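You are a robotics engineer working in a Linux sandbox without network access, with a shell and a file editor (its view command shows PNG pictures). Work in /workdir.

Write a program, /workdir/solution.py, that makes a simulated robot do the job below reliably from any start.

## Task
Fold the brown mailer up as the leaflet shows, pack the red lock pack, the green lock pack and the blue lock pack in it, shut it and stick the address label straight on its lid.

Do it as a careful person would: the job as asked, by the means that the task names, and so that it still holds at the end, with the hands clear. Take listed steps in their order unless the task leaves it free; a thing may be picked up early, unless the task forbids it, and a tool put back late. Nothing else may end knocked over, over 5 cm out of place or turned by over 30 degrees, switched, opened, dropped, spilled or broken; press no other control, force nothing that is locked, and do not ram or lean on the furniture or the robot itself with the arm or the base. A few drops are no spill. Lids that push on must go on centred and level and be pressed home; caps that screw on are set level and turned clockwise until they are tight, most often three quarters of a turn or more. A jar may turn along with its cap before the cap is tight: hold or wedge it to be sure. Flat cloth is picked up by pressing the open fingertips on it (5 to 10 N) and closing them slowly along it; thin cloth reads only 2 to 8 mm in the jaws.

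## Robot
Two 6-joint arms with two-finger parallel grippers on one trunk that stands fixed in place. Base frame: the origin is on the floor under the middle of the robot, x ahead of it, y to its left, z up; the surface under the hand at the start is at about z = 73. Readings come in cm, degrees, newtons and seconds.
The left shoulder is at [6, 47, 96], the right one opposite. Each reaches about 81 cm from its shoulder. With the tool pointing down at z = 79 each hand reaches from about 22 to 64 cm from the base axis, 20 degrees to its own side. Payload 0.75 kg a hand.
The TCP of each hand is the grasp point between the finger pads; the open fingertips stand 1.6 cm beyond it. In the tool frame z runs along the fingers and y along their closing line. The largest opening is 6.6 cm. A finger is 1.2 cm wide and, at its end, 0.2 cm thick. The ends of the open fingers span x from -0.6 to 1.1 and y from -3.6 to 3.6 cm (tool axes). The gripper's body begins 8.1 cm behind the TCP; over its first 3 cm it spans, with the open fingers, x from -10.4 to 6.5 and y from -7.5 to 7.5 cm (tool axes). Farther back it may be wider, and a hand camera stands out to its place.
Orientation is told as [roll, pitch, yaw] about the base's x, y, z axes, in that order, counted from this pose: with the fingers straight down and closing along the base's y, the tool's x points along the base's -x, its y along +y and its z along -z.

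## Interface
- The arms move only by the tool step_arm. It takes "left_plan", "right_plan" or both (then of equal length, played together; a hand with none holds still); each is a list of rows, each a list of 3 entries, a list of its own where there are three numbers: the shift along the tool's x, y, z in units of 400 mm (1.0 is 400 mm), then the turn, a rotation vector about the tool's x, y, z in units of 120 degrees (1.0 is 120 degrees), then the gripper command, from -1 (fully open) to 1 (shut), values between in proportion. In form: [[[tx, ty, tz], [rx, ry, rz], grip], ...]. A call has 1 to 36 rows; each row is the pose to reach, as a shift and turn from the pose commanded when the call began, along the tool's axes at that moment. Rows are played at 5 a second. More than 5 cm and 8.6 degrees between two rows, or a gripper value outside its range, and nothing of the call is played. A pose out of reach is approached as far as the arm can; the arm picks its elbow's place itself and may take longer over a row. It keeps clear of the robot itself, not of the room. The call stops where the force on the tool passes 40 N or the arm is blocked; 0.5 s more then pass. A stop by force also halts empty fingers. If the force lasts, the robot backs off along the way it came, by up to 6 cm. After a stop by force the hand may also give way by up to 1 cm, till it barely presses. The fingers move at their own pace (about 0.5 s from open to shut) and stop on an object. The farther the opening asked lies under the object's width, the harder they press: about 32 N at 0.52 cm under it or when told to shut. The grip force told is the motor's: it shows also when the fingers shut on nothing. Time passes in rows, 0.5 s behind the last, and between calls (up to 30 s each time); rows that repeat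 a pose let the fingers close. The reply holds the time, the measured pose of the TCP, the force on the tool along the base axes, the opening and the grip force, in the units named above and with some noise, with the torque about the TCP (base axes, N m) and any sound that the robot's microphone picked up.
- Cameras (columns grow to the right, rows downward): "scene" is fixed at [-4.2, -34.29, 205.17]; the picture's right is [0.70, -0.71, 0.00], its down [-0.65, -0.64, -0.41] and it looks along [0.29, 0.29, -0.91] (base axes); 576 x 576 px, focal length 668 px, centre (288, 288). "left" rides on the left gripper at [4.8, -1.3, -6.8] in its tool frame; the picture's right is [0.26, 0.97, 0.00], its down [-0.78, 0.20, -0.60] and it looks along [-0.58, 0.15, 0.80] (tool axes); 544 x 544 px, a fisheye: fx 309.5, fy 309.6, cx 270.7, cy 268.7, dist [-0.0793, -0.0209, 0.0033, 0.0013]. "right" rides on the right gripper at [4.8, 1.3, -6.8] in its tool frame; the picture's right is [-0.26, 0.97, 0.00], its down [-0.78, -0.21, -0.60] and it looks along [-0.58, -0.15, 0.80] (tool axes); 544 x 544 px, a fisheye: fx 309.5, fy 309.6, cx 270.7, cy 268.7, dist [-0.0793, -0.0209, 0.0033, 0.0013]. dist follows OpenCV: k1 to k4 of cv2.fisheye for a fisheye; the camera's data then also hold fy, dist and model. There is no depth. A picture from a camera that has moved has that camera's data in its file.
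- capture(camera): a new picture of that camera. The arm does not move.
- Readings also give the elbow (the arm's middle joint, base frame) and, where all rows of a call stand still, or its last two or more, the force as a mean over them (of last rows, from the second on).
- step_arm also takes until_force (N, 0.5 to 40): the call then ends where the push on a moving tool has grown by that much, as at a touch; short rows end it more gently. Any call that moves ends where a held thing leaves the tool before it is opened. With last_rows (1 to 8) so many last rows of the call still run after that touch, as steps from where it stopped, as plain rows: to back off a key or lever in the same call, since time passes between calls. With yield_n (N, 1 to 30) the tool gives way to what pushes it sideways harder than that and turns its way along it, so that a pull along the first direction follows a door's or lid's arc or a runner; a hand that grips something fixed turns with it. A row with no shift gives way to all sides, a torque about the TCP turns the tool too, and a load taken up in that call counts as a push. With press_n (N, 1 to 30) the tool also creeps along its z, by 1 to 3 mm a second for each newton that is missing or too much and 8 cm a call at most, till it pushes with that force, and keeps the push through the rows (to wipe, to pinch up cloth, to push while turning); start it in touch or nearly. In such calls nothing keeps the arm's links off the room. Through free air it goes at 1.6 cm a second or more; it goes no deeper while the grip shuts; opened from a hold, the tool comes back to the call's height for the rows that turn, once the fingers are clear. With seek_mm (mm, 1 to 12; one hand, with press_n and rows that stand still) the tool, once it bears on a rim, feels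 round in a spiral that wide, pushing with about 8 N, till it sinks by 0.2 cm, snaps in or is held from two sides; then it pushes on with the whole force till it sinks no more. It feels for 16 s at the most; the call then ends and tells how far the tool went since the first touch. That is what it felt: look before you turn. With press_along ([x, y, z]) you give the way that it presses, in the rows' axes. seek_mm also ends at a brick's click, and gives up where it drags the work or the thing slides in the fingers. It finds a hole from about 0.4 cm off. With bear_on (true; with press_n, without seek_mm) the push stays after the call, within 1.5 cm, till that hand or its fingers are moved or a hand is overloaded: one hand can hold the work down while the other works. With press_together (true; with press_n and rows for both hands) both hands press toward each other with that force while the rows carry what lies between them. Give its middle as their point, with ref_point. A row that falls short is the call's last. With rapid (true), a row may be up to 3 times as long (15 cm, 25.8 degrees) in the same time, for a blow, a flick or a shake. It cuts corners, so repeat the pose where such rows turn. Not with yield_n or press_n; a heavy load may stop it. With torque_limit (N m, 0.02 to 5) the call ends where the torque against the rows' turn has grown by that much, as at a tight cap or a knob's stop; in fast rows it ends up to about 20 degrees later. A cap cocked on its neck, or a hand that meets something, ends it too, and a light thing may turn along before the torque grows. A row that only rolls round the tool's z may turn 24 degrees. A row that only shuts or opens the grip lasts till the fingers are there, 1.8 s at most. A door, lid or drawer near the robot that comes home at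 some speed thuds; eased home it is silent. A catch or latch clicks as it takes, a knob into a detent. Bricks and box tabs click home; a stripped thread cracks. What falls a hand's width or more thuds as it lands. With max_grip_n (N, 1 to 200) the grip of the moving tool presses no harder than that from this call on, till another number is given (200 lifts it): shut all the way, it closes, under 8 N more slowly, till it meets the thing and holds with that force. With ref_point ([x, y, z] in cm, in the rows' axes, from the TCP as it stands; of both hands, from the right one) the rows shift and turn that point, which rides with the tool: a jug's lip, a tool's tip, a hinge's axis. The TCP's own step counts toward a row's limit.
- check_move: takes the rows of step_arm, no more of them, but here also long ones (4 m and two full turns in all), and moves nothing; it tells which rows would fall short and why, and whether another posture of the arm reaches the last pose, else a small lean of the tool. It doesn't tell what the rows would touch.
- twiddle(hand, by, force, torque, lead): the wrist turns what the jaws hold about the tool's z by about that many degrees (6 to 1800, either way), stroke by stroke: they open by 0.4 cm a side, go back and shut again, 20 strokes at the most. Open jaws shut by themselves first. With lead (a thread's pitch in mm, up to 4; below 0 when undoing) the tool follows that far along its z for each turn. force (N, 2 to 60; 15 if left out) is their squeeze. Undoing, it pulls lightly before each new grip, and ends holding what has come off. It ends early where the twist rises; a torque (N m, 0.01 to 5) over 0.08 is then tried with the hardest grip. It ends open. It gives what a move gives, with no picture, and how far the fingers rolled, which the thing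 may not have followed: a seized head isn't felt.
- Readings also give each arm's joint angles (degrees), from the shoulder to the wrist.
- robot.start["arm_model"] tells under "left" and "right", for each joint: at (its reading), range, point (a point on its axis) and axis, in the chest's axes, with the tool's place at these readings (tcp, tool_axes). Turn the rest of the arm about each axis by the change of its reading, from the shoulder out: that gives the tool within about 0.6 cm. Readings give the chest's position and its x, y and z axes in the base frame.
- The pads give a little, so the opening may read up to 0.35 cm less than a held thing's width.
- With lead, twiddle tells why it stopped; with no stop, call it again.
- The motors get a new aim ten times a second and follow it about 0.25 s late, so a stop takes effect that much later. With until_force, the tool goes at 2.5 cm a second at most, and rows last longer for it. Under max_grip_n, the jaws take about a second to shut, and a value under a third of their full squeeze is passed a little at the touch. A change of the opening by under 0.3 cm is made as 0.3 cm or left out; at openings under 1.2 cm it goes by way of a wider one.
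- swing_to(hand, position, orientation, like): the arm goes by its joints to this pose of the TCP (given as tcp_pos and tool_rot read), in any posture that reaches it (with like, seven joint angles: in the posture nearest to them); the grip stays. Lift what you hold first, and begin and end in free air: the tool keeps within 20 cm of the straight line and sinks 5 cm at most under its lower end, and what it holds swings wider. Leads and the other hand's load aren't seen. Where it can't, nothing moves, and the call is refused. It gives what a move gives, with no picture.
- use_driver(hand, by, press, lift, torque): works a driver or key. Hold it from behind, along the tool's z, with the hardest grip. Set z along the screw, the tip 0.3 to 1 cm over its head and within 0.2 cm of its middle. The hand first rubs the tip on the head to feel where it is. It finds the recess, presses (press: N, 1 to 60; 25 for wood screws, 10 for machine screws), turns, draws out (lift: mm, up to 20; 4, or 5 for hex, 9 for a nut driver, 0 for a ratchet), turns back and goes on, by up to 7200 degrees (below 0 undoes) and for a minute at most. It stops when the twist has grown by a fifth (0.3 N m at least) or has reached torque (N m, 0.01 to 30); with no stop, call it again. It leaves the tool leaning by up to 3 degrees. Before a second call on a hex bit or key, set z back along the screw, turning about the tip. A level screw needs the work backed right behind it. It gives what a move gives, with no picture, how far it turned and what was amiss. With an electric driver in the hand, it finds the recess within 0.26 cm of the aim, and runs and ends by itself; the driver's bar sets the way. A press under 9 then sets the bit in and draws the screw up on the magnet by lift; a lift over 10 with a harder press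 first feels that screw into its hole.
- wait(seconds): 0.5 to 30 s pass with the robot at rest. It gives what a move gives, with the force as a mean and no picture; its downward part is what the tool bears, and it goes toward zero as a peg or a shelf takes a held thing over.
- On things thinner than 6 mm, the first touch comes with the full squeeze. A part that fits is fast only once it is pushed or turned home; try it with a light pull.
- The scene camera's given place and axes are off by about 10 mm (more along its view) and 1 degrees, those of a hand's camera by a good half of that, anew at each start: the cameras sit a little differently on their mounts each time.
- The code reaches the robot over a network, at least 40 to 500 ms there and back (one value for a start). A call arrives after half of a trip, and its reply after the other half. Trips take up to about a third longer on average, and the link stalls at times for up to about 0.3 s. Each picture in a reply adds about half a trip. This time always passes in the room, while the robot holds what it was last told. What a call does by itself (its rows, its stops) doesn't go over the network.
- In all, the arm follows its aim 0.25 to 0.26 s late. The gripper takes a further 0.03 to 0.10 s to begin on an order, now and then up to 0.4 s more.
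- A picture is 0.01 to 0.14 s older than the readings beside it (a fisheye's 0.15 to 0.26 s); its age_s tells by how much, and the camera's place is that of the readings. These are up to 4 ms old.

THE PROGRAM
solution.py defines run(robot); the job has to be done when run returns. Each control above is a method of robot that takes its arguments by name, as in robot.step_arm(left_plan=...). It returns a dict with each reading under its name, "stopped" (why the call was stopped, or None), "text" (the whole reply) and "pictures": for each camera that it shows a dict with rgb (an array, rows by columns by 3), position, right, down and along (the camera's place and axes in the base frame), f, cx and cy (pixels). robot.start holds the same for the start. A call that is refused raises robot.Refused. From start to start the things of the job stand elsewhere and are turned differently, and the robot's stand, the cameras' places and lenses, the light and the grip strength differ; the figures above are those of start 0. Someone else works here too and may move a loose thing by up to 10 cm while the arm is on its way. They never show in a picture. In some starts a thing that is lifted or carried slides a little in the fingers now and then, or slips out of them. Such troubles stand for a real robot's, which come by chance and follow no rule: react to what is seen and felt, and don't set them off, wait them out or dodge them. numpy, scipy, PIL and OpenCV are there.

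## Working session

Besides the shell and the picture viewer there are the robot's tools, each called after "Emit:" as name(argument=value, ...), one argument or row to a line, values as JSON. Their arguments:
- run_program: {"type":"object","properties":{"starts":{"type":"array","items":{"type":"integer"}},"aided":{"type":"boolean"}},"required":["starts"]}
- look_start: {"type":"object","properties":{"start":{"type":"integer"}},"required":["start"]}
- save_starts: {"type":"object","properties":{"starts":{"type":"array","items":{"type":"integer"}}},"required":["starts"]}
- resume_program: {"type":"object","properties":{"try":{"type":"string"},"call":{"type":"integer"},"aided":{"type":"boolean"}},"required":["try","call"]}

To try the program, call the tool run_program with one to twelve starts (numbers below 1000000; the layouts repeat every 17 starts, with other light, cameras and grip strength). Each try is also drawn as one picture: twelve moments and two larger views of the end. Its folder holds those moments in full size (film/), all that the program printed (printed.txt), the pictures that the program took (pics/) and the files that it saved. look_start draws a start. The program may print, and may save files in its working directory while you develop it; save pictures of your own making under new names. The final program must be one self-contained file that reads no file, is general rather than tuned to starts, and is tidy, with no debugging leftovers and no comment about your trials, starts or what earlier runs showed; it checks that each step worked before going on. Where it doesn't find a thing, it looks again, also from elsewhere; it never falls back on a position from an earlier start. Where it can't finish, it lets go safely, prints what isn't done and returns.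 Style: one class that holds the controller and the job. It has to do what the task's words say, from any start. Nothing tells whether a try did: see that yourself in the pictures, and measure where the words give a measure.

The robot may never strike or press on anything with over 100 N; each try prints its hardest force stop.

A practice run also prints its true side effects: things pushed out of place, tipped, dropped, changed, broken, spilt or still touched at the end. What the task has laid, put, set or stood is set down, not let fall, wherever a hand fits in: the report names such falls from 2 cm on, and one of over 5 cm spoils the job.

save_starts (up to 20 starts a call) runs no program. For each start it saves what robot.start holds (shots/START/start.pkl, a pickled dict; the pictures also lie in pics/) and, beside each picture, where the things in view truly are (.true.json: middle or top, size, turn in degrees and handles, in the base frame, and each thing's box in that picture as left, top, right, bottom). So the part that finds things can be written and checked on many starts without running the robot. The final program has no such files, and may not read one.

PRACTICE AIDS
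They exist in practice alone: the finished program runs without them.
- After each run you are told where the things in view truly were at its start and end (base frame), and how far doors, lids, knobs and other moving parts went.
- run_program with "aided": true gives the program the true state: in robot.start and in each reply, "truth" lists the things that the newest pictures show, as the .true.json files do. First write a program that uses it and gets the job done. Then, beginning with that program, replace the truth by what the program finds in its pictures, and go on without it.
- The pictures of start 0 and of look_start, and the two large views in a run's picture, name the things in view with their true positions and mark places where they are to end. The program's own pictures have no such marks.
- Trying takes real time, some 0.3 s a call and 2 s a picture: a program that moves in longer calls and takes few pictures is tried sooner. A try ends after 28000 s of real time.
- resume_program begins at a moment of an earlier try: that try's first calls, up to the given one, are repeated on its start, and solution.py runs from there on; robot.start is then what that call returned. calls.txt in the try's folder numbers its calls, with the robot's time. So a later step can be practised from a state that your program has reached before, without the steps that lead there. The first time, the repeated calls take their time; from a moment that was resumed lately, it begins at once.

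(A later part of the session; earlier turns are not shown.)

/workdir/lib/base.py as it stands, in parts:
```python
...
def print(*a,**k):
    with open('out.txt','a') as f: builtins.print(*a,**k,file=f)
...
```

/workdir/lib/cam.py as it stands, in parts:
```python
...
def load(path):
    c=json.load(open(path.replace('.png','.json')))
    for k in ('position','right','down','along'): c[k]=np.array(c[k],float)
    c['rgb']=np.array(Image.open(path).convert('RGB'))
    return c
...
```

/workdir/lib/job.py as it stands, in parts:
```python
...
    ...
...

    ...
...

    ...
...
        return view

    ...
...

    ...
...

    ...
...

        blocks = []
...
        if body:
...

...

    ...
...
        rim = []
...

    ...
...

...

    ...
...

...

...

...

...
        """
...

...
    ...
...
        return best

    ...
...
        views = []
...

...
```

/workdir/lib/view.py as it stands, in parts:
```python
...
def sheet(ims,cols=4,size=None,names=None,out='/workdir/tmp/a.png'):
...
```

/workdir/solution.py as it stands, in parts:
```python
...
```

View /workdir/tmp/a.png

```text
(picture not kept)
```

```bash
mkdir -p /workdir/src; cd /workdir; cat > src/00_head.py <<'E'
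"""Fold the brown mailer, pack the three lock packs, shut it and label it.

Lengths are in cm and angles in degrees. A pose is a 4 x 4 matrix. The box frame lies
on the table under the middle of the mailer's base, with X toward the lid and Y to the
left. Hand poses in it are written for either hand alike, with Y toward that hand's side.
"""
import cv2
import numpy as np
from scipy.ndimage import gaussian_filter, map_coordinates
from scipy.optimize import least_squares
from scipy.spatial.transform import Rotation

SIDE = {'left': 1, 'right': -1}
OTHER = {'left': 'right', 'right': 'left'}
TABLE = 73.0
CARD = 0.3
OPEN = 6.6
JOINTS = [0, 1, 3, 4, 5, 6]
PLAY = np.array([0.12, 0.72, 0.44, 0.05, 0.15, 0.15])  # how far friction lets each joint trail
DOWN = np.diag([-1.0, 1.0, -1.0])
UP = np.array([0.0, 0.0, 1.0])


def turn(vector):
    return Rotation.from_rotvec(np.array(vector, float), degrees=True).as_matrix()


def turn_of(rotation):
    return Rotation.from_matrix(rotation).as_rotvec(degrees=True)


def tool_axes(angles):
    return Rotation.from_euler('xyz', angles, degrees=True).as_matrix() @ DOWN


def frame(rotation=None, origin=(0, 0, 0)):
    pose = np.eye(4)
    if rotation is not None:
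        pose[:3, :3] = rotation
    pose[:3, 3] = origin
    return pose


def on_table(x, y, yaw):
    return frame(turn([0, 0, yaw]), [x, y, TABLE])


def heading(pose):
    return np.degrees(np.arctan2(pose[1, 0], pose[0, 0]))


def inverse(pose):
    return frame(pose[:3, :3].T, -pose[:3, :3].T @ pose[:3, 3])


def carry(pose, points):
    return np.asarray(points, float) @ pose[:3, :3].T + pose[:3, 3]


def unit(vectors):
    vectors = np.asarray(vectors, float)
    return vectors / (np.linalg.norm(vectors, axis=-1, keepdims=True) + 1e-12)


def between(a, b, share):
    swing = turn(share * turn_of(a[:3, :3].T @ b[:3, :3]))
    return frame(a[:3, :3] @ swing, a[:3, 3] + share * (b[:3, 3] - a[:3, 3]))


def apart(a, b):
    """Distance and angle between two poses."""
    return np.linalg.norm(a[:3, 3] - b[:3, 3]), np.linalg.norm(turn_of(a[:3, :3].T @ b[:3, :3]))


def sin(angle):
    return np.sin(np.radians(angle))


def cos(angle):
    return np.cos(np.radians(angle))


def blank_panels():
    """The flat blank. Each panel: parent, crease's distance, outward direction, outline."""
    def both(half):
        return half + [(x, -y) for x, y in half[::-1]]

    ear = [(6.3, 9), (6.3, 14.2), (6.6, 14.45), (10.55, 14.45), (11.95, 12.1), (12.1, 9)]
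    wing = [(12.5, 8.2), (13.1, 10), (14.2, 11.35), (15.6, 12.45), (17.5, 13.6), (21.1, 13.6), (23.05, 8.2)]
    inner = [(-5.7, 16.3), (-5.5, 22.55), (-4.3, 22.55), (-4.1, 22.85), (-2.2, 22.85), (-1.9, 22.55)]
    inner += [(-x, y) for x, y in inner[::-1]]
    panels = {
        'base': (None, 0, (0, 0), both([(-5.9, 9.33), (5.9, 9.33)])),
        'front': ('base', 5.9, (-1, 0), both([(-11.0, 0.01), (-12.2, 1.3), (-12.2, 9), (-5.9, 9)])),
        'back': ('base', 5.9, (1, 0), both([(5.9, 9), (12.2, 9)])),
        'lid': ('back', 12.2, (1, 0), both([(12.2, 8.2), (23.7, 8.2)])),
        'tuck': ('lid', 23.7, (1, 0), both([(23.7, 7.75), (27.4, 7.75), (28.8, 7.2), (29.35, 5.8)])),
    }
    for side, s in SIDE.items():
        for name, parent, crease, outline in (
                ('front ear', 'front', 9.0, [(-x, y) for x, y in ear]),
                ('back ear', 'back', 9.0, ear),
                ('wing', 'lid', 8.2, wing),
                ('outer', 'base', 9.33, [(-6.05, 9.33), (-6.05, 15.64), (6.05, 15.64), (6.05, 9.33)]),
                ('top', f'{side} outer', 15.64, [(-6.05, 15.64), (-5.7, 16.3), (5.7, 16.3), (6.05, 15.64)]),
                ('inner', f'{side} top', 16.3, inner)):
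            panels[f'{side} {name}'] = (parent, crease, (0, s), [(x, s * y) for x, y in outline])
    return panels


PANELS = blank_panels()
NAMES = list(PANELS)


class Failed(Exception):
    """A step could not be done."""


E
cat > src/10_motion.py <<'E'
class MailerJob:
    """Drives the two arms through the job and watches the work with the hand cameras."""

    def __init__(self, robot):
        self.robot = robot
        self.now = robot.start
        self.chain, self.mount, self.sent, self.aim, self.width = {}, {}, {}, {}, {}
        self.offset = {hand: np.zeros(6) for hand in SIDE}  # true joint angles less the read ones
        self.sag = {hand: np.zeros(6) for hand in SIDE}  # where the joints rest beside their command
        self.slack = {hand: np.zeros(6) for hand in SIDE}  # the side of its play each joint is driven on
        self.mount_error = {hand: frame() for hand in SIDE}
        self.grey = {}
        self.box = on_table(28, 0, 0)
        self.fold = dict.fromkeys(NAMES, 0.0)
        self.prepare_blank()
        for hand in SIDE:
            self.chain[hand] = self.read_chain(robot.start['arm_model'][hand])
            self.mount[hand] = inverse(self.read_pose(hand)) @ self.camera_pose(robot.start['pictures'][hand])
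            self.width[hand] = OPEN
            self.sent[hand] = self.read_pose(hand)
            self.aim[hand] = self.joints(hand)

    # ------------------------------------------------------------------ arms

    def read_chain(self, model):
        axes = unit(np.array(model['axis'])[JOINTS])
        chest = np.array(self.now['chest position'])
        tool = Rotation.from_matrix(np.array(model['tool_axes']).T).as_matrix()
        return dict(zero=np.array(model['at'])[JOINTS], limits=np.array(model['range'])[JOINTS],
                    points=np.array(model['point'])[JOINTS] + chest, axes=axes,
                    cross=np.array([np.cross(np.eye(3), axis) for axis in axes]),
                    tool=frame(tool, np.array(model['tcp']) + chest))

    def forward(self, hand, joints, jacobian=False):
        chain = self.chain[hand]
        rotation, origin, points, axes = np.eye(3), np.zeros(3), [], []
        for point, axis, cross, angle in zip(chain['points'], chain['axes'], chain['cross'], joints - chain['zero']):
            points.append(rotation @ point + origin)
            axes.append(rotation @ axis)
            step = np.eye(3) + sin(angle) * cross + (1 - cos(angle)) * cross @ cross
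            origin = origin + rotation @ (point - step @ point)
            rotation = rotation @ step
        pose = frame(rotation, origin) @ chain['tool']
        if not jacobian:
            return pose
        return pose, np.vstack([np.cross(axes, pose[:3, 3] - np.array(points)).T, np.transpose(axes)])

    def solve(self, hand, goal, joints):
        """Joint angles for a tool pose, as near to it as the arm gets."""
        limits = self.chain[hand]['limits']
        low = limits[:, 0] + self.offset[hand] + [2, 2, 10, 2, 2, 2]
        high = limits[:, 1] + self.offset[hand] - 1.5
        weight = np.array([1, 1, 1, 12, 12, 12])
        for _ in range(40):
            pose, jacobian = self.forward(hand, joints, True)
            miss = np.r_[goal[:3, 3] - pose[:3, 3], np.radians(turn_of(goal[:3, :3] @ pose[:3, :3].T))] * weight
            jacobian = jacobian * weight[:, None]
            pull = jacobian.T @ miss
            jacobian[:, ((joints <= low) & (pull < 0)) | ((joints >= high) & (pull > 0))] = 0
            step = np.degrees(np.linalg.solve(jacobian.T @ jacobian + 0.3 * np.eye(6), jacobian.T @ miss))
            joints = np.clip(joints + step * min(1, 15 / (np.abs(step).max() + 1e-9)), low, high)
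            if np.abs(step).max() < 0.01:
                break
        return joints

    def read_pose(self, hand):
        return frame(tool_axes(self.now[hand + '_tool_rot']), self.now[hand + '_tcp_pos'])

    def joints(self, hand, pose=None):
        """The joint angles as read, refined by the finer reading of the tool's pose."""
        goal = self.read_pose(hand) if pose is None else pose
        joints = np.array(self.now[hand + '_joint angles'])[JOINTS]
        weight = np.array([1, 1, 1, 20, 20, 20])
        for _ in range(4):
            pose, jacobian = self.forward(hand, joints, True)
            miss = np.r_[goal[:3, 3] - pose[:3, 3], np.radians(turn_of(goal[:3, :3] @ pose[:3, :3].T))] * weight
            jacobian = jacobian * weight[:, None]
            joints = joints + np.degrees(np.linalg.solve(jacobian.T @ jacobian + np.eye(6), jacobian.T @ miss))
        return joints

    def tool(self, hand):
        """Where the tool truly is."""
        return self.forward(hand, self.joints(hand) + self.offset[hand])

    def aimed(self, hand):
        """Where the tool was last meant to be."""
        return self.forward(hand, self.aim[hand] + self.offset[hand])

    def move(self, left=None, right=None, pace=3.0, touching=False, rest=0, **options):
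        """Take the hands through their waypoints, each (pose, opening); False if that was cut short.

        The joints are led by their friction's play. In free air the way starts from the
        measured pose, and what is missed at its end corrects the estimate of the sag.
        """
        ways = {hand: way if isinstance(way, list) else [way]
                for hand, way in (('left', left), ('right', right)) if way is not None}
        if not touching:
            self.aim.update({hand: self.joints(hand) for hand in ways})
        last = {hand: (self.aimed(hand), self.width[hand]) for hand in ways}
        rows = []
        for index in range(max(map(len, ways.values()))):
            goal = {hand: way[min(index, len(way) - 1)] for hand, way in ways.items()}
            gaps = np.array([apart(last[hand][0], goal[hand][0]) for hand in ways])
            count = max(1, int(np.ceil((gaps / [pace, min(7.0, 4 * pace)]).max() - 0.02)))
            for share in np.arange(1, count + 1) / count:
                rows.append({hand: (self.lead(hand, between(last[hand][0], goal[hand][0], share)),
                                    last[hand][1] + share * (goal[hand][1] - last[hand][1])) for hand in ways})
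            last = goal
        done = self.play(rows + rows[-1:] * rest, **options)
        for hand in ways:
            if not done:
                self.aim[hand] = self.joints(hand)
            elif not touching:
                miss = np.clip(self.joints(hand) - self.aim[hand], -1, 1)
                self.sag[hand] = np.clip(self.sag[hand] + 0.7 * miss * np.abs(self.slack[hand]), -2, 2)
        return done

    def lead(self, hand, pose):
        """The command that brings the tool from its last aim to this true pose."""
        joints = self.solve(hand, pose, self.aim[hand] + self.offset[hand]) - self.offset[hand]
        self.slack[hand] = np.clip(self.slack[hand] + (joints - self.aim[hand]) / 0.1, -1, 1)
        self.aim[hand] = joints
        return self.forward(hand, joints - self.sag[hand] + PLAY * self.slack[hand])

    def play(self, rows, **options):
        """Send rows of {hand: (command, opening)}, split to the limits of step_arm."""
        last, steps = {hand: self.sent[hand] for hand in rows[0]}, []
        for row in rows:
            gaps = np.array([apart(last[hand], row[hand][0]) for hand in row])
            count = max(1, int(np.ceil((gaps / [4.8, 8.4]).max())))
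            steps += [{hand: (between(last[hand], pose, (k + 1) / count), width) for hand, (pose, width) in row.items()}
                      for k in range(count)]
            last = {hand: row[hand][0] for hand in row}
        for first in range(0, len(steps), 36):
            part, plans = steps[first:first + 36], {}
            for hand in last:
                shifts = [(inverse(self.sent[hand]) @ row[hand][0], row[hand][1]) for row in part]
                plans[hand + '_plan'] = [[(shift[:3, 3] / 40).tolist(), (turn_of(shift[:3, :3]) / 120).tolist(),
                                          float(np.clip(1 - 2 * width / OPEN, -1, 1))] for shift, width in shifts]
            self.now = self.robot.step_arm(**plans, **options)
            short = [hand for hand in last if self.now['stopped'] or f'{hand} hand out of reach' in self.now['text']]
            for hand in last:
                self.sent[hand] = self.read_pose(hand) if hand in short else part[-1][hand][0]
                self.width[hand] = part[-1][hand][1]
            if short:
                return False
        return True

    def go(self, left=None, right=None, within=0.15, **options):
        """Move through free air, then take up what the hands still miss."""
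        ways = {hand: way if isinstance(way, list) else [way]
                for hand, way in (('left', left), ('right', right)) if way is not None}
        done = self.move(**ways, **options)
        for _ in range(2):
            off = {hand: way[-1] for hand, way in ways.items() if apart(self.tool(hand), self.aimed(hand))[0] > within}
            if done and off:
                done = self.move(**off)
        return done

    def grip(self, hand, width, **options):
        self.play([{hand: (self.sent[hand], width)}] * 3, **options)

    def tip(self, hand, point, angles, width=0.0, finger=0, place=None):
        """The waypoint that puts a fingertip on a point of the box frame (Y toward this hand's side).

        The angles are the right hand's roll, pitch and yaw; the left hand mirrors them. Finger -1
        is the one on the hand's own side at no yaw, 1 the other, 0 the middle between them.
        """
        s = -SIDE[hand]
        rotation = tool_axes([s * angles[0], angles[1], s * angles[2]])
        end = [0.25, s * finger * (width / 2 + 0.1), 1.6]
        pose = frame(rotation, np.array(point, float) * [1, -s, 1] - rotation @ end)
        return (self.box if place is None else place) @ pose, width

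    def tip_at(self, hand, finger=0):
        """Where that fingertip is, in the same terms."""
        s = -SIDE[hand]
        end = [0.25, s * finger * (self.now[hand + '_width'] / 2 + 0.1), 1.6]
        return carry(inverse(self.box) @ self.tool(hand), end) * [1, -s, 1]

    def shifted(self, hand, shift, width=None):
        """The waypoint that lies this far, in base axes, from the last aim."""
        return frame(None, shift) @ self.aimed(hand), self.width[hand] if width is None else width

E
cat > src/20_vision.py <<'E'
    # ------------------------------------------------------------------ pictures

    @staticmethod
    def camera_pose(shot):
        axes = np.stack([shot['right'], shot['down'], shot['along']], 1)
        return frame(Rotation.from_matrix(axes).as_matrix(), shot['position'])

    def picture(self, hand):
        return self.develop(hand, self.robot.capture(camera=hand)['pictures'][hand])

    def develop(self, hand, shot):
        """A view: the picture, its camera's true pose, its colours and what the hands may hide."""
        joints = self.joints(hand, self.camera_pose(shot) @ inverse(self.mount[hand]))
        view = dict(hand=hand, joints=joints, lens=np.array(shot['dist']), rgb=shot['rgb'],
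                    focus=np.array([shot['f'], shot['fy']]), centre=np.array([shot['cx'], shot['cy']]))
        self.place_camera(view)
        smooth = np.log(gaussian_filter(shot['rgb'].astype(np.float32), (0.8, 0.8, 0)) + 4)
        view['light'] = smooth.mean(-1)
        view['hidden'] = self.hidden_by_hands(view)
        tint = np.stack([smooth[..., 0] - smooth[..., 2], smooth[..., 0] - smooth[..., 1]], -1)
        if hand not in self.grey:
            self.grey[hand] = self.table_tint(view, tint)
        warm, red = np.moveaxis(tint - self.grey[hand], -1, 0)
        view['warm'], view['red'] = warm, red
        view['card'] = (np.clip((warm - 0.08) / 0.24, 0, 1) * np.clip((0.62 * warm + 0.14 - red) / 0.08, 0, 1)
                        * np.clip((view['light'] - 2.9) / 0.3, 0, 1))
        return view

    def place_camera(self, view):
        hand = view['hand']
        view['pose'] = self.forward(hand, view['joints'] + self.offset[hand]) @ self.mount[hand] @ self.mount_error[hand]

    def table_tint(self, view, tint):
        """The colour cast of this camera, from the greyer part of what lies on the table."""
        spots = np.array([[x, y, TABLE] for x in range(20, 60) for y in range(-30, 30)])
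        pixels = self.project(view, spots)
        clear = (self.sample(view['hidden'], pixels, 1) < 0.5) & (self.sample(view['light'], pixels) > 4.2)
        tints = np.stack([self.sample(tint[..., k], pixels[clear]) for k in range(2)], 1)
        return np.median(tints[tints[:, 0] < np.percentile(tints[:, 0], 10) + 0.15], axis=0)

    @staticmethod
    def project(view, points, pose=None):
        seen = carry(inverse(view['pose'] if pose is None else pose), points)
        radius = np.hypot(seen[..., 0], seen[..., 1]) + 1e-9
        angle = np.arctan2(radius, seen[..., 2])
        near = np.minimum(angle, 1.3)
        bent = near * np.polyval(np.r_[view['lens'][::-1], 1], near * near) + angle - near
        return view['centre'] + view['focus'] * seen[..., :2] * (bent / radius)[..., None]

    @staticmethod
    def rays(view, pixels):
        """Directions in the base frame along which these pixels look."""
        flat = (np.asarray(pixels, float) - view['centre']) / view['focus']
        bent = np.linalg.norm(flat, axis=-1, keepdims=True) + 1e-9
        angles = np.linspace(0, 1.3, 200)
        angle = np.interp(bent, angles * np.polyval(np.r_[view['lens'][::-1], 1], angles ** 2), angles)
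        return np.concatenate([flat / bent * np.sin(angle), np.cos(angle)], -1) @ view['pose'][:3, :3].T

    @staticmethod
    def sample(image, pixels, beyond=0.0):
        return map_coordinates(image, [pixels[..., 1], pixels[..., 0]], order=1, cval=beyond)

    @staticmethod
    def hand_blocks(width, body=True):
        """The corners of the convex blocks that make up a hand, in its tool frame."""
        def block(*levels):
            return np.array([[x, y, z] for xs, ys, z in levels for x in xs for y in ys])

        blocks = []
        for s in (1, -1):
            tip = ((-0.3, 0.8), s * (width / 2 + np.array([0, 0.2])), 1.6)
            root = ((-2.7, 2.7), s * (width / 2 + np.array([0.4, 2.8])), -5.3)
            slide = ((-2.7, 2.7), s * (width / 2 + np.array([-1.0, 3.6])), -7.8)
            blocks += [block(tip, root), block(root, slide)]
        if body:
            blocks += [block(((-2.5, 2), (-7.6, 7.6), -7.8), ((-2.5, 2), (-7.6, 7.6), -10.6)),
                       block(((2, 6.6), (-3, 3), -6.8), ((2, 6.6), (-3, 3), -10.5)),
                       block(((-11.8, -2), (-2.4, 2.4), -9.2), ((-11.8, -2), (-2.4, 2.4), -14.3)),
                       block(((-3.5, 3.5), (-3.5, 3.5), -10.6), ((-3.5, 3.5), (-3.5, 3.5), -24))]
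        return blocks

    def hidden_by_hands(self, view):
        """A mask of what the hands or the robot's platform may cover, and of the picture's dark rim."""
        hand, mask = view['hand'], np.zeros(view['rgb'].shape[:2], np.uint8)
        own = view['pose'] @ inverse(self.mount[hand] @ self.mount_error[hand])
        blocks = [carry(own, block) for block in self.hand_blocks(self.now[hand + '_width'], body=False)]
        blocks += [carry(self.tool(OTHER[hand]), block) for block in self.hand_blocks(self.now[OTHER[hand] + '_width'])]
        blocks += [np.array([[x, y + dy, z] for x in (8, 18) for dy in (0, 10) for z in (77.5, 83.7)])
                   for y in range(-50, 50, 10)]
        shares = np.linspace(0, 1, 7)[:, None, None, None]
        for block in blocks:
            points = (block[:, None] * shares + block[None] * (1 - shares)).reshape(-1, 3)
            ahead = unit(carry(inverse(view['pose']), points))[:, 2] > 0.25
            if ahead.sum() > 2:
                cv2.fillConvexPoly(mask, cv2.convexHull(self.project(view, points[ahead]).astype(np.int32)), 1)
        rows, columns = np.indices(mask.shape)
        mask[np.hypot(columns - view['centre'][0], rows - view['centre'][1]) > 292] = 1
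        return cv2.dilate(mask, np.ones((13, 13), np.uint8)).astype(np.float32)

    # ------------------------------------------------------------------ the mailer in pictures

    def prepare_blank(self):
        """A map of which panel lies where on the flat blank, and sample points along all outlines."""
        self.panel_map = np.full((1280, 1280), -1, np.int16)
        rim = []
        for index, (_, _, _, outline) in enumerate(PANELS.values()):
            outline = np.array(outline, float)
            cv2.fillPoly(self.panel_map, [np.round((outline[:, ::-1] + 32) * 20).astype(np.int32)], index)
            for a, b in zip(outline, np.roll(outline, -1, 0)):
                length = np.linalg.norm(b - a)
                if length > 1.2:
                    rim += [[index, *(a + (b - a) * share / length), CARD / 2, *(b - a) / length, 0]
                            for share in np.linspace(0.4, length - 0.4, int(length / 0.55))]
        rim = np.array(rim)
        self.rim_panel, self.rim_point, self.rim_along = rim[:, 0].astype(int), rim[:, 1:4], rim[:, 4:]

    @staticmethod
    def panel_poses(box, fold):
        """For each panel, the pose that takes the flat blank's coordinates to where it is."""
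        poses = {'base': box}
        for name, (parent, crease, (x, y), _) in list(PANELS.items())[1:]:
            pivot, cross = np.array([x * crease, y * crease, CARD / 2]), np.array([[0, 0, -x], [0, 0, -y], [x, y, 0]])
            rotation = np.eye(3) + sin(fold[name]) * cross + (1 - cos(fold[name])) * cross @ cross
            poses[name] = poses[parent] @ frame(rotation, pivot - rotation @ pivot)
        return np.array(list(poses.values()))

    def first_hit(self, poses, eye, directions):
        """For each ray, the index of the nearest panel that it meets (-1 for none) and how far off that is."""
        hit, depth = np.full(len(directions), -1), np.full(len(directions), np.inf)
        for index, pose in enumerate(poses):
            start, along = (eye - pose[:3, 3]) @ pose[:3, :3], directions @ pose[:3, :3]
            reach = (CARD / 2 - start[2]) / (along[:, 2] + 1e-9)
            cells = np.clip((start[:2] + reach[:, None] * along[:, :2] + 32) * 20 + 0.5, 0, 1279).astype(int)
            met = (self.panel_map[cells[:, 0], cells[:, 1]] == index) & (reach > 0) & (reach < depth)
            hit[met], depth[met] = index, reach[met]
        return hit, depth

    @staticmethod
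    def placed(poses, panels, points):
        return np.einsum('nij,nj->ni', poses[panels, :3, :3], points) + poses[panels, :3, 3]

    def contour(self, view, poses):
        """The card's visible edges: panel, point on the blank, pixel, outward normal, and whether free of card behind."""
        eye, panels = view['pose'][:3, 3], self.rim_panel
        points = self.placed(poses, panels, self.rim_point)
        along = np.einsum('nij,nj->ni', poses[panels, :3, :3], self.rim_along)
        sight = unit(points - eye)
        across = unit(np.cross(along, sight))
        (one, near), (two, far) = (self.first_hit(poses, eye, unit(sight + s * 0.013 * across)) for s in (1, -1))
        flip = one == panels
        across[flip] *= -1
        beyond, gap = np.where(flip, two, one), np.where(flip, far, near) - np.linalg.norm(points - eye, axis=1)
        normals = poses[:, :3, 2]
        flush = (beyond >= 0) & (np.abs((normals[panels] * normals[beyond]).sum(1)) > 0.93) & (np.abs(gap) < 1.0)
        keep = ((one == panels) != (two == panels)) & ~flush & (gap > -0.8)
        flat = self.rim_point + np.sign((normals[panels] * across).sum(1))[:, None] * [0, 0, CARD / 2]
        points = self.placed(poses, panels, flat)
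        pixels = self.project(view, points)
        tangent = unit(self.project(view, points + 0.05 * along) - pixels)
        normal = tangent[:, ::-1] * [1, -1]
        normal *= np.sign(((self.project(view, points + 0.05 * across) - pixels) * normal).sum(1))[:, None]
        keep &= self.sample(view['hidden'], pixels, 1) < 0.5
        return panels[keep], flat[keep], pixels[keep], normal[keep], beyond[keep] < 0

    def match_edges(self, view, poses, reach):
        """Where the picture shows each predicted edge, searched along its normal."""
        panels, flat, pixels, normal, free = self.contour(view, poses)
        steps = np.arange(-reach - 4, reach + 4.1, 0.5)
        line = pixels[:, None] + steps[:, None] * normal[:, None]
        card, light = self.sample(view['card'], line), self.sample(view['light'], line)
        covered = self.sample(view['hidden'], line, 1) > 0.5
        outline = 0.5 * (card[:, :-16] - card[:, 16:]) * 0.5 + 0.4 * (card[:, 4:-12] - card[:, 12:-4])
        outline += 0.35 * (card[:, 6:-10] - card[:, 10:-6])
        inner = np.minimum(np.abs(light[:, 6:-10] - light[:, 10:-6]) * 4, 1) * np.minimum(card[:, 2:-14], card[:, 14:-2])
        score = np.where(free[:, None], outline, inner) * ~covered[:, 8:-8]
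        best = (score * (1 - 0.4 * (steps[8:-8] / reach) ** 2)).argmax(1)
        found = score[np.arange(len(best)), best] > np.where(free, 0.4, 0.25)
        return dict(panels=panels, flat=flat, normal=normal, free=free, found=found,
                    pixels=pixels + steps[8:-8][best][:, None] * normal)

    def track(self, views, box, fold, loose=None, box_spread=3.0, camera_spread=(0.3, 0.08), reaches=(16, 10, 6, 4, 3)):
        """Fit the box's place, the loose creases (name: spread) and a small error of each camera to the edges.

        Gives the box, the creases, the cameras' poses and the last matches, with how far off each is.
        """
        loose = loose or {}
        spread = np.r_[box_spread * np.array([1, 1, 4]), list(loose.values()),
                       np.tile(np.repeat(camera_spread, 3), len(views))]

        def unpack(x):
            x = x * spread
            angles = {**fold, **{name: fold[name] + change for name, change in zip(loose, x[3:])}}
            errors = x[3 + len(loose):].reshape(-1, 6)
            cameras = [view['pose'] @ frame(turn(e[:3]), e[3:]) for view, e in zip(views, errors)]
            return box @ frame(turn([0, 0, x[2]]), [x[0], x[1], 0]), angles, cameras

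        def misses(x):
            place, angles, cameras = unpack(x)
            poses = self.panel_poses(place, angles)
            return np.concatenate([((self.project(view, self.placed(poses, m['panels'], m['flat']), camera)
                                     - m['pixels']) * m['normal']).sum(1)
                                   for view, camera, m in zip(views, cameras, matches)])

        x = np.zeros(len(spread))
        for reach in reaches:
            place, angles, cameras = unpack(x)
            poses = self.panel_poses(place, angles)
            matches = [self.match_edges({**view, 'pose': camera}, poses, reach) for view, camera in zip(views, cameras)]
            edges = {key: np.concatenate([m[key] for m in matches]) for key in ('panels', 'free', 'found')}
            miss = misses(x)
            slope = np.stack([(misses(x + 1e-3 * step) - miss) * 1e3 for step in np.eye(len(x))], 1)
            scale, step = max(1.0, reach / 4), np.zeros(len(x))
            for _ in range(8):
                weight = edges['found'] * np.where(edges['free'], 1, 0.4) / (1 + ((miss + slope @ step) / scale) ** 2)
                weighted = slope.T * weight / (3 * scale) ** 2
                step = -np.linalg.solve(weighted @ slope + np.eye(len(x)), weighted @ miss + x)
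            x = x + step
        edges['miss'] = np.abs(misses(x))
        edges['good'] = edges['found'] & (edges['miss'] < 2)
        return (*unpack(x), edges)

    def search(self, views, fold, around, span, turns, grain):
        """The place of the box, within a span of a guess, that best covers the brown in the views."""
        poses, probes = self.panel_poses(around, fold), []
        for view in views:
            panels, flat, pixels, normal, free = self.contour({**view, 'hidden': 0 * view['hidden']}, poses)
            take = np.flatnonzero(free)[::max(1, free.sum() // 70)]
            points = self.placed(poses, panels[take], flat[take])
            depth = np.linalg.norm(points - view['pose'][:3, 3], axis=1, keepdims=True)
            outward = unit(self.rays(view, pixels[take] + 2 * normal[take]) - self.rays(view, pixels[take]))
            inside, outside = (carry(inverse(around), points + s * outward * (0.6 * grain + 0.01 * depth)) for s in (-1, 1))
            evidence = np.where(view['hidden'] > 0.5, 0, 2 * view['card'] - 1)
            probes.append((view, gaussian_filter(evidence, 2), inside, outside))
        steps = np.arange(-span, span + 0.01, grain)
        shifts = np.array([[x, y, 0] for x in steps for y in steps])
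        best, most = around, -np.inf
        for yaw in turns:
            turned, score = around @ frame(turn([0, 0, yaw])), 0
            for view, evidence, inside, outside in probes:
                card, clear = (self.sample(evidence, self.project(view, carry(turned, points) + shifts[:, None]))
                               for points in (inside, outside))
                score = score + (card + np.minimum(card, -clear)).sum(1)
            if score.max() > most:
                best, most = frame(None, shifts[score.argmax()]) @ turned, score.max()
        return best

    # ------------------------------------------------------------------ calibration

    def calibrate(self):
        """Find the flat blank, and from views of it the joints' offsets and the cameras' seats."""
        stations = (([33, 17, 92], [0, 10, 0]), ([31, 14, 85], [0, 0, -45]), ([32, 13, 85], [32, 0, 0]),
                    ([33, 17, 85], [0, -25, 90]), ([31, 18, 85], [0, 0, 75]))
        views = []
        for point, angles in stations:
            self.move(**{hand: self.tip(hand, np.subtract(point, TABLE * UP), angles, OPEN, place=on_table(0, 0, 0))
                         for hand in SIDE}, pace=4.0, rest=2)
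            views += [self.picture(hand) for hand in SIDE]
        return self.adjust(views)

    def adjust(self, views):
        self.box = self.search(views[:2], self.fold, on_table(28, 0, 5), 18, range(-48, 49, 6), 2.0)
        sightings = []
        for view in views:
            start = self.search([view], self.fold, self.box, 3, range(-9, 10, 3), 0.75)
            _, _, (camera,), edges = self.track([view], start, self.fold, box_spread=1e-3, camera_spread=(3, 1),
                                                reaches=(24, 20, 14, 9, 6, 4, 3))
            if edges['good'].sum() > max(40, 0.4 * len(edges['good'])):
                sightings.append((view, inverse(start) @ camera))
        spread = np.tile([1, 1, 1, 2.5, 1.5, 1.5, 0.5, 0.5, 0.5, 0.35, 0.35, 0.35], 2)

        def misses(x):
            self.box, found = on_table(*x[:3]), []
            for hand, values in zip(SIDE, x[3:].reshape(2, 12)):
                self.offset[hand], self.mount_error[hand] = values[:6], frame(turn(values[6:9]), values[9:])
            for view, seen in sightings:
                self.place_camera(view)
                error = view['pose'] @ inverse(self.box @ seen)
                below = np.r_[view['pose'][:2, 3] + 6 * view['pose'][:2, 2], TABLE]
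                found += [*(carry(error, below) - below) / 0.1, *turn_of(error[:3, :3]) / 0.4]
            return np.r_[found, x[3:] / spread]

        fit = least_squares(misses, np.r_[self.box[:2, 3], heading(self.box), np.zeros(24)], loss='soft_l1')
        errors = np.linalg.norm(misses(fit.x)[:-24].reshape(-1, 6), axis=1)
        return all(sum(view['hand'] == hand and error < 5 for (view, _), error in zip(sightings, errors)) >= 4
                   for hand in SIDE)

E
cat > lib/dev.py <<'E'
"""Practice harness: logging, truth, resuming."""
import pickle, glob, copy, builtins, time, traceback, numpy as np
from scipy.spatial.transform import Rotation
np.set_printoptions(precision=2,suppress=True,linewidth=200)
def say(*a):
    with open('out.txt','a') as f: builtins.print(*a,file=f)
SKIP=('robot','now','panel_map','rim_panel','rim_point','rim_along','log','marks')
SHORT={'front wall':'front','back wall':'back','tuck flap':'tuck','lid wing':'wing','outer wall':'outer','wall top':'top','inner wall':'inner'}
def short(n):
    n=n.replace('brown mailer ','')
    for k,v in SHORT.items(): n=n.replace(k,v)
    return n
class Proxy:
    def __init__(s,r): s.r=r; s.start=r.start; s.Refused=r.Refused; s.calls=0; s.last=None; s.job=None
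    def __getattr__(s,k):
        f=getattr(s.r,k)
        def g(**kw):
            o=f(**kw); s.calls+=1; s.last=o
            if 'clock' in o: s.reading=o
            for t in o.get('truth') or []: s.job.truth[short(t['name'])]=t
            if k!='capture':
                extra=[l[:170] for l in o['text'].split('\n') if l.strip() and not l.startswith(('clock','left_','right_','chest','left joints','right joints','stops so'))]
                if extra and k!='check_move': say(f'   !{s.calls} [{o.get("clock")}]',*extra)
            return o
        return g
def harness(Job,G):
    class Dev(Job):
        def __init__(s,robot):
            p=Proxy(robot); p.job=s; s.truth={}; s.log=[]; s.marks=[]; s.stage=None; s.verbose=False
            if robot.start.get('clock',0)>0:
                s.robot=p; s.now=robot.start; s.prepare_blank(); key=s.key(); best=None
                for f in sorted(glob.glob('/workdir/runs/*/marks.pkl')):
                    for k,calls,st in pickle.load(open(f,'rb')):
                        d=np.abs(k-key).max()
                        if best is None or d<=best[0]+1e-9: best=(d,calls,st,f)
                s.__dict__.update(best[2]); p.calls=best[1]; say('resumed',round(best[0],2),best[3][14:-10],s.stage)
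            else: super().__init__(p)
            for t in robot.start.get('truth') or []: s.truth[short(t['name'])]=t
        def key(s): return np.r_[s.now['clock'],s.now['left_tcp_pos'],s.now['right_tcp_pos'],s.now['left_tool_rot'],s.now['right_tool_rot']]
        def mark(s,name):
            if 'clock' not in (s.robot.last or {'clock':0}): s.now=s.robot.wait(seconds=0.5)
            s.stage=name; say(f'== {name} @{s.robot.calls} t={s.now["clock"]}')
            s.marks.append((s.key(),s.robot.calls,copy.deepcopy({k:v for k,v in s.__dict__.items() if k not in SKIP})))
            pickle.dump(s.marks,open('marks.pkl','wb'))
        def picture(s,hand,tag=''):
            o=s.robot.capture(camera=hand); shot=o['pictures'][hand]
            s.log.append(dict(cam=hand,tag=tag or s.stage,pic=shot,truth=o.get('truth'),now={k:v for k,v in s.now.items() if k not in('pictures','truth','arm_model','text')},
                state=copy.deepcopy({k:v for k,v in s.__dict__.items() if k not in SKIP})))
            return s.develop(hand,shot) if hand!='scene' else None
        def peek(s,*cams,tag=''):
            fresh={}
            for c in cams:
                s.picture(c,tag); fresh.update({short(t['name']):t for t in s.log[-1]['truth'] or []})
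            b=s.truth['brown mailer']
            say(f'  pic{len(s.log)-1} {tag}:',', '.join(f"{k.replace('right ','R').replace('left ','L')} {t['now']:.0f}" for k,t in fresh.items() if 'now' in t and (abs(t['now'])>0.5)),'| box',*b['centre'],b['yaw']+90,'tilt',b['tilt'])
        def true_box(s):
            b=s.truth['brown mailer']; s.box=G['on_table'](*b['centre'][:2],b['yaw']+90)
        def where(s,h,finger=0,tag=''):
            d=s.tool(h)[:3,3]-s.aimed(h)[:3,3]
            say(f'  {tag} {h[0]} tip',s.tip_at(h,finger).round(2),'miss',d.round(2),'F',np.round(s.now[h+'_contact_force']),'w',s.now[h+'_width'])
        def finish(s):
            pickle.dump(s.log,open('log.pkl','wb')); say(f'end @{s.robot.calls} t={s.now["clock"]}')
    return Dev
def launch(Job,G,robot,script):
    j=harness(Job,G)(robot)
    try: script(j)
    except Exception: say(traceback.format_exc()[-1500:])
    finally: j.finish()
def offline(Job,e):
    """A job object in the state of a logged picture."""
    j=Job.__new__(Job); j.prepare_blank(); j.__dict__.update(copy.deepcopy(e['state'])); j.now=e['now']; return j
E
cat > mk.sh <<'E'
#!/bin/bash
# mk.sh exp.py : build a practice solution from src/ and an experiment script
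cd /workdir; cat src/[0-8]*.py > lib/job.py
if [ -n "$1" ]; then { cat lib/job.py; echo; echo "import sys; sys.path.insert(0,'/workdir/lib')"; echo "from dev import launch, say"; cat "$1"; echo "def run(robot): launch(MailerJob,globals(),robot,script)"; } > solution.py; python3 -m py_compile solution.py; fi
E
chmod +x mk.sh; mkdir -p exp; cat > exp/e1.py <<'E'
def script(j):
    j.mark('cal'); ok=j.calibrate(); say(ok,j.box[:2,3],heading(j.box),j.truth['brown mailer']['centre'],j.truth['brown mailer']['yaw']+90)
    for h in SIDE: say(h,j.offset[h],turn_of(j.mount_error[h][:3,:3]),j.mount_error[h][:3,3])
    j.mark('touch')
    P=on_table(0,0,0)
    for h in SIDE:
        j.move(**{OTHER[h]:j.tip(OTHER[h],[32,22,16],[0,0,0],OPEN,place=P)})
        for pt,an in (([-1,4,0],[0,-25,90]),([0,4,0],[30,0,0]),([2,4,0],[0,0,0])):
            j.go(**{h:j.tip(h,np.add(pt,[0,0,3]),an)}); j.where(h,tag='above')
            j.move(**{h:j.tip(h,np.add(pt,[0,0,0.9]),an)}); j.where(h,tag='0.9')
            j.move(**{h:j.tip(h,np.add(pt,[0,0,-0.3]),an)},pace=0.5,touching=True); j.where(h,tag='press')
            j.move(**{h:j.tip(h,np.add(pt,[0,0,3]),an)},touching=True); j.where(h,tag='up')
E
./mk.sh exp/e1.py; cat > tmp/t1.py <<'E'
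import sys; sys.path.insert(0,'/workdir/lib')
from job import *; import view, pickle, time
np.set_printoptions(precision=2,suppress=True,linewidth=200)
class R: start=pickle.load(open('/workdir/shots/4/start.pkl','rb'))
j=MailerJob(R); L=view.log(3); V=[]
for i in (13,27,11,12,8,6,25,26,22,20):
    e=L[i]; j.now=e['o']; V.append(j.develop(e['cam'],e['pic']))
print(j.grey); t=time.time(); print(j.adjust(V),time.time()-t,j.box[:2,3],heading(j.box))
for h in SIDE: print(h,j.offset[h],turn_of(j.mount_error[h][:3,:3]),j.mount_error[h][:3,3])
ims=[]
for v in V[:6]:
    j.now=L[13]['o']; im=v['rgb'].copy(); im[v['hidden']>0.5]//=2; m=j.match_edges(v,j.panel_poses(j.box,j.fold),3)
    for p,f in zip(m['pixels'],m['found']): cv2.circle(im,tuple(int(x) for x in p),1,(0,255,0) if f else (255,0,0),-1)
    ims.append(im[::-1,::-1])
view.sheet(ims,3,500)
E
python3 tmp/t1.py
```

```text
{'right': array([0.19, 0.06], dtype=float32), 'left': array([0.22, 0.08], dtype=float32)}
True 1.6934230327606201 [29.19 -3.3 ] -13.590533063224859
left [-1.35  0.8  -1.16  2.69  0.21 -0.06] [-0.42  0.11  0.03] [ 0.53 -0.11  0.21]
right [-0.65  0.14 -0.48  2.28 -1.33 -0.52] [-0.14 -0.11 -0.23] [0.42 0.42 0.29]
```

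View /workdir/tmp/a.png

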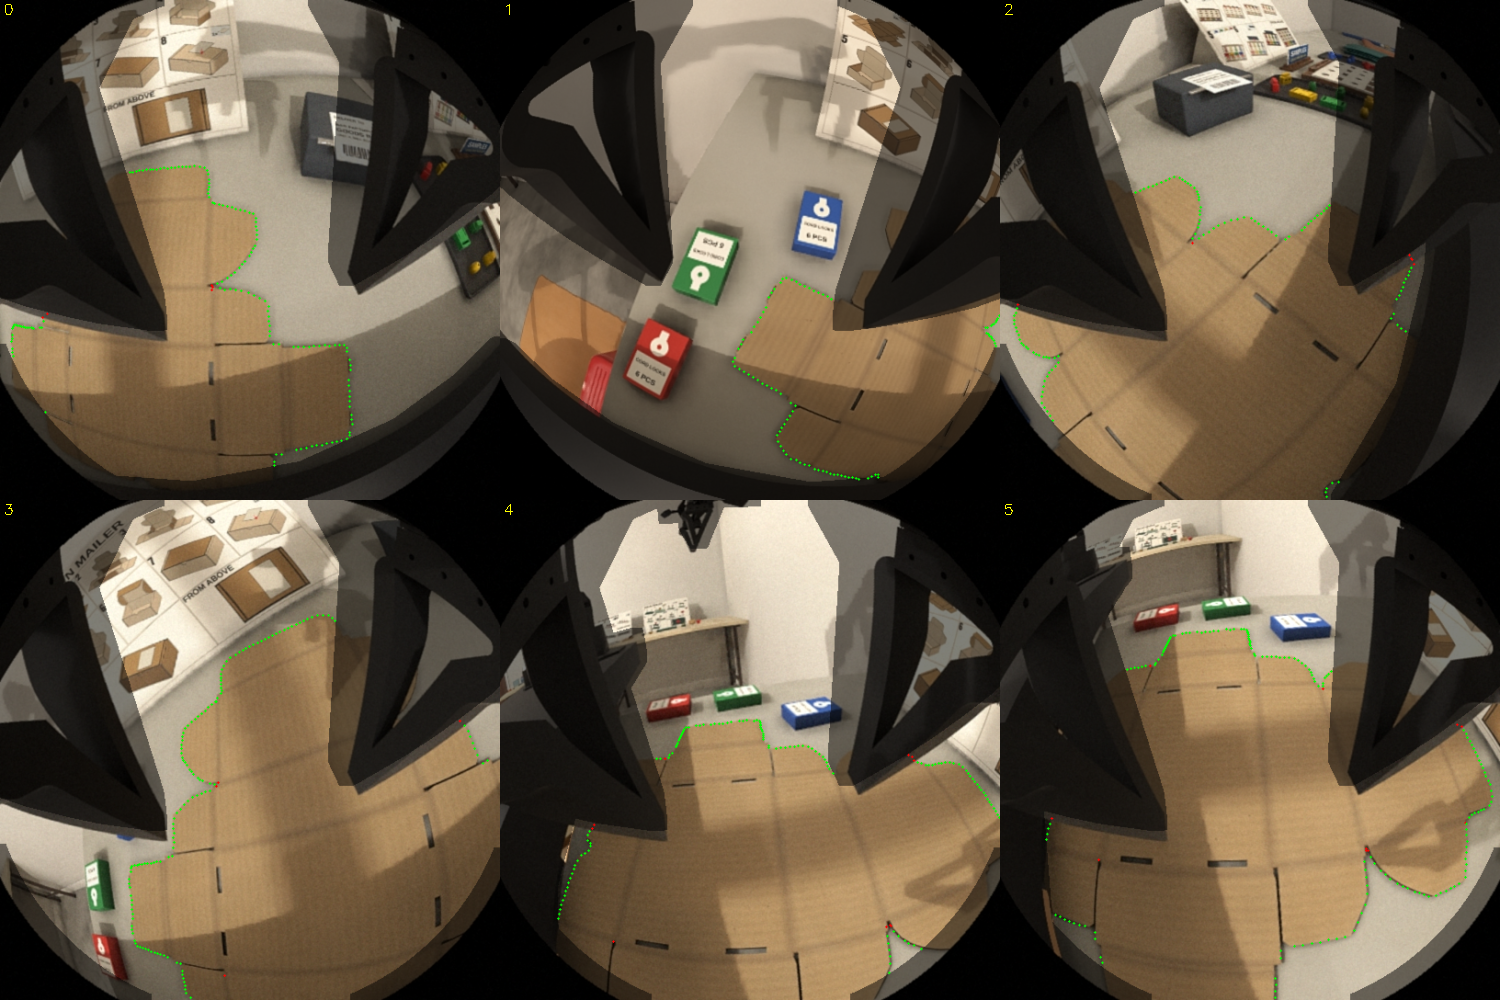

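Emit:
run_program(
  starts=[4],
  aided=true,
)

```text
start 4: the program ran to its end; ended at 73 s after 51 calls; force stops 0; side effects: none; picture: runs/012_start4/film.png
truly, at the start (base frame, cm): brown mailer middle [28.7, -3.6, 73.1], turned -103.0 degrees; red lock pack middle [26.3, 26.7, 74.0], turned -96.0 degrees; brown mailer inside top [29.1, -3.6, 73.3], turned -103.0 degrees; green lock pack middle [37.5, 25.1, 74.0], turned 89.0 degrees; blue lock pack middle [45.9, 14.7, 74.0], turned -88.0 degrees; address label middle [49.5, -35.0, 80.5], turned -111.0 degrees; brown mailer left inner wall middle [33.1, 15.4, 73.1], turned to 0.0 degrees (shut 90.0, open 0.0); brown mailer left wall top middle [32.3, 12.0, 73.1], turned to 0.0 degrees (shut 90.0, open 0.0); brown mailer left back ear middle [40.0, 5.7, 73.1], turned to 0.0 degrees (shut 90.0, open 0.0); brown mailer left outer wall middle [31.5, 8.6, 73.1], turned to -0.0 degrees (shut 90.0, open 0.0); brown mailer right back ear middle [34.7, -16.9, 73.1], turned to 0.0 degrees (shut 90.0, open 0.0); brown mailer left lid wing middle [48.6, 2.6, 73.1], turned to 0.0 degrees (shut 90.0, open 0.0); brown mailer right outer wall middle [25.8, -15.7, 73.1], turned to -0.0 degrees (shut 90.0, open 0.0); brown mailer right wall top middle [25.0, -19.1, 73.1], turned to 0.0 degrees (shut 90.0, open 0.0); brown mailer back wall middle [37.5, -5.6, 73.1], turned to -0.0 degrees (shut 90.0, open 0.0); brown mailer right inner wall middle [24.3, -22.5, 73.1], turned to 0.0 degrees (shut 90.0, open 0.0)
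truly, at the end (base frame, cm): brown mailer middle [29.3, -2.9, 73.1], turned -103.0 degrees; red lock pack middle [26.3, 26.7, 74.0], turned -96.0 degrees; brown mailer inside top [29.7, -3.0, 73.3], turned -103.0 degrees; green lock pack middle [37.5, 25.1, 74.0], turned 89.0 degrees; blue lock pack middle [45.9, 14.7, 74.0], turned -88.0 degrees; address label middle [49.5, -35.0, 80.5], turned -111.0 degrees; brown mailer right outer wall middle [26.5, -15.0, 73.2], turned to 0.0 degrees (shut 90.0, open 0.0); brown mailer back wall middle [38.2, -5.0, 73.1], turned to 0.0 degrees (shut 90.0, open 0.0); brown mailer right back ear middle [35.3, -16.2, 73.2], turned to 0.0 degrees (shut 90.0, open 0.0); brown mailer right wall top middle [25.6, -18.4, 73.2], turned to -0.0 degrees (shut 90.0, open 0.0); brown mailer front wall middle [20.6, -0.8, 73.2], turned to 0.1 degrees (shut 90.0, open 0.0); brown mailer right front ear middle [18.0, -12.1, 73.2], turned to 0.0 degrees (shut 90.0, open 0.0); brown mailer right inner wall middle [24.9, -21.8, 73.2], turned to -0.0 degrees (shut 90.0, open 0.0); brown mailer lid middle [46.8, -7.0, 73.2], turned to 0.0 degrees (shut 90.0, open 0.0); brown mailer right lid wing middle [44.4, -17.3, 73.2], turned to 0.0 degrees (shut 90.0, open 0.0); brown mailer left outer wall middle [32.2, 9.3, 73.2], turned to 0.1 degrees (shut 90.0, open 0.0)
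truly, parts that move: brown mailer left inner wall turns from 90 (shut) to 0 (open) degrees: 0 at the start, 0 to 0 on the way, -0 at the end; brown mailer left wall top turns from 90 (shut) to 0 (open) degrees: 0 at the start, 0 to 0 on the way, -0 at the end; brown mailer left back ear turns from 90 (shut) to 0 (open) degrees: 0 at the start, 0 to 0 on the way, 0 at the end; brown mailer left outer wall turns from 90 (shut) to 0 (open) degrees: -0 at the start, -0 to 0.1 on the way, 0.1 at the end; brown mailer right back ear turns from 90 (shut) to 0 (open) degrees: 0 at the start, 0 to 0 on the way, 0 at the end; brown mailer left lid wing turns from 90 (shut) to 0 (open) degrees: 0 at the start, 0 to 0 on the way, 0 at the end; brown mailer right outer wall turns from 90 (shut) to 0 (open) degrees: -0 at the start, -0 to -0 on the way, 0 at the end; brown mailer right wall top turns from 90 (shut) to 0 (open) degrees: 0 at the start, 0 to 0 on the way, -0 at the end
```

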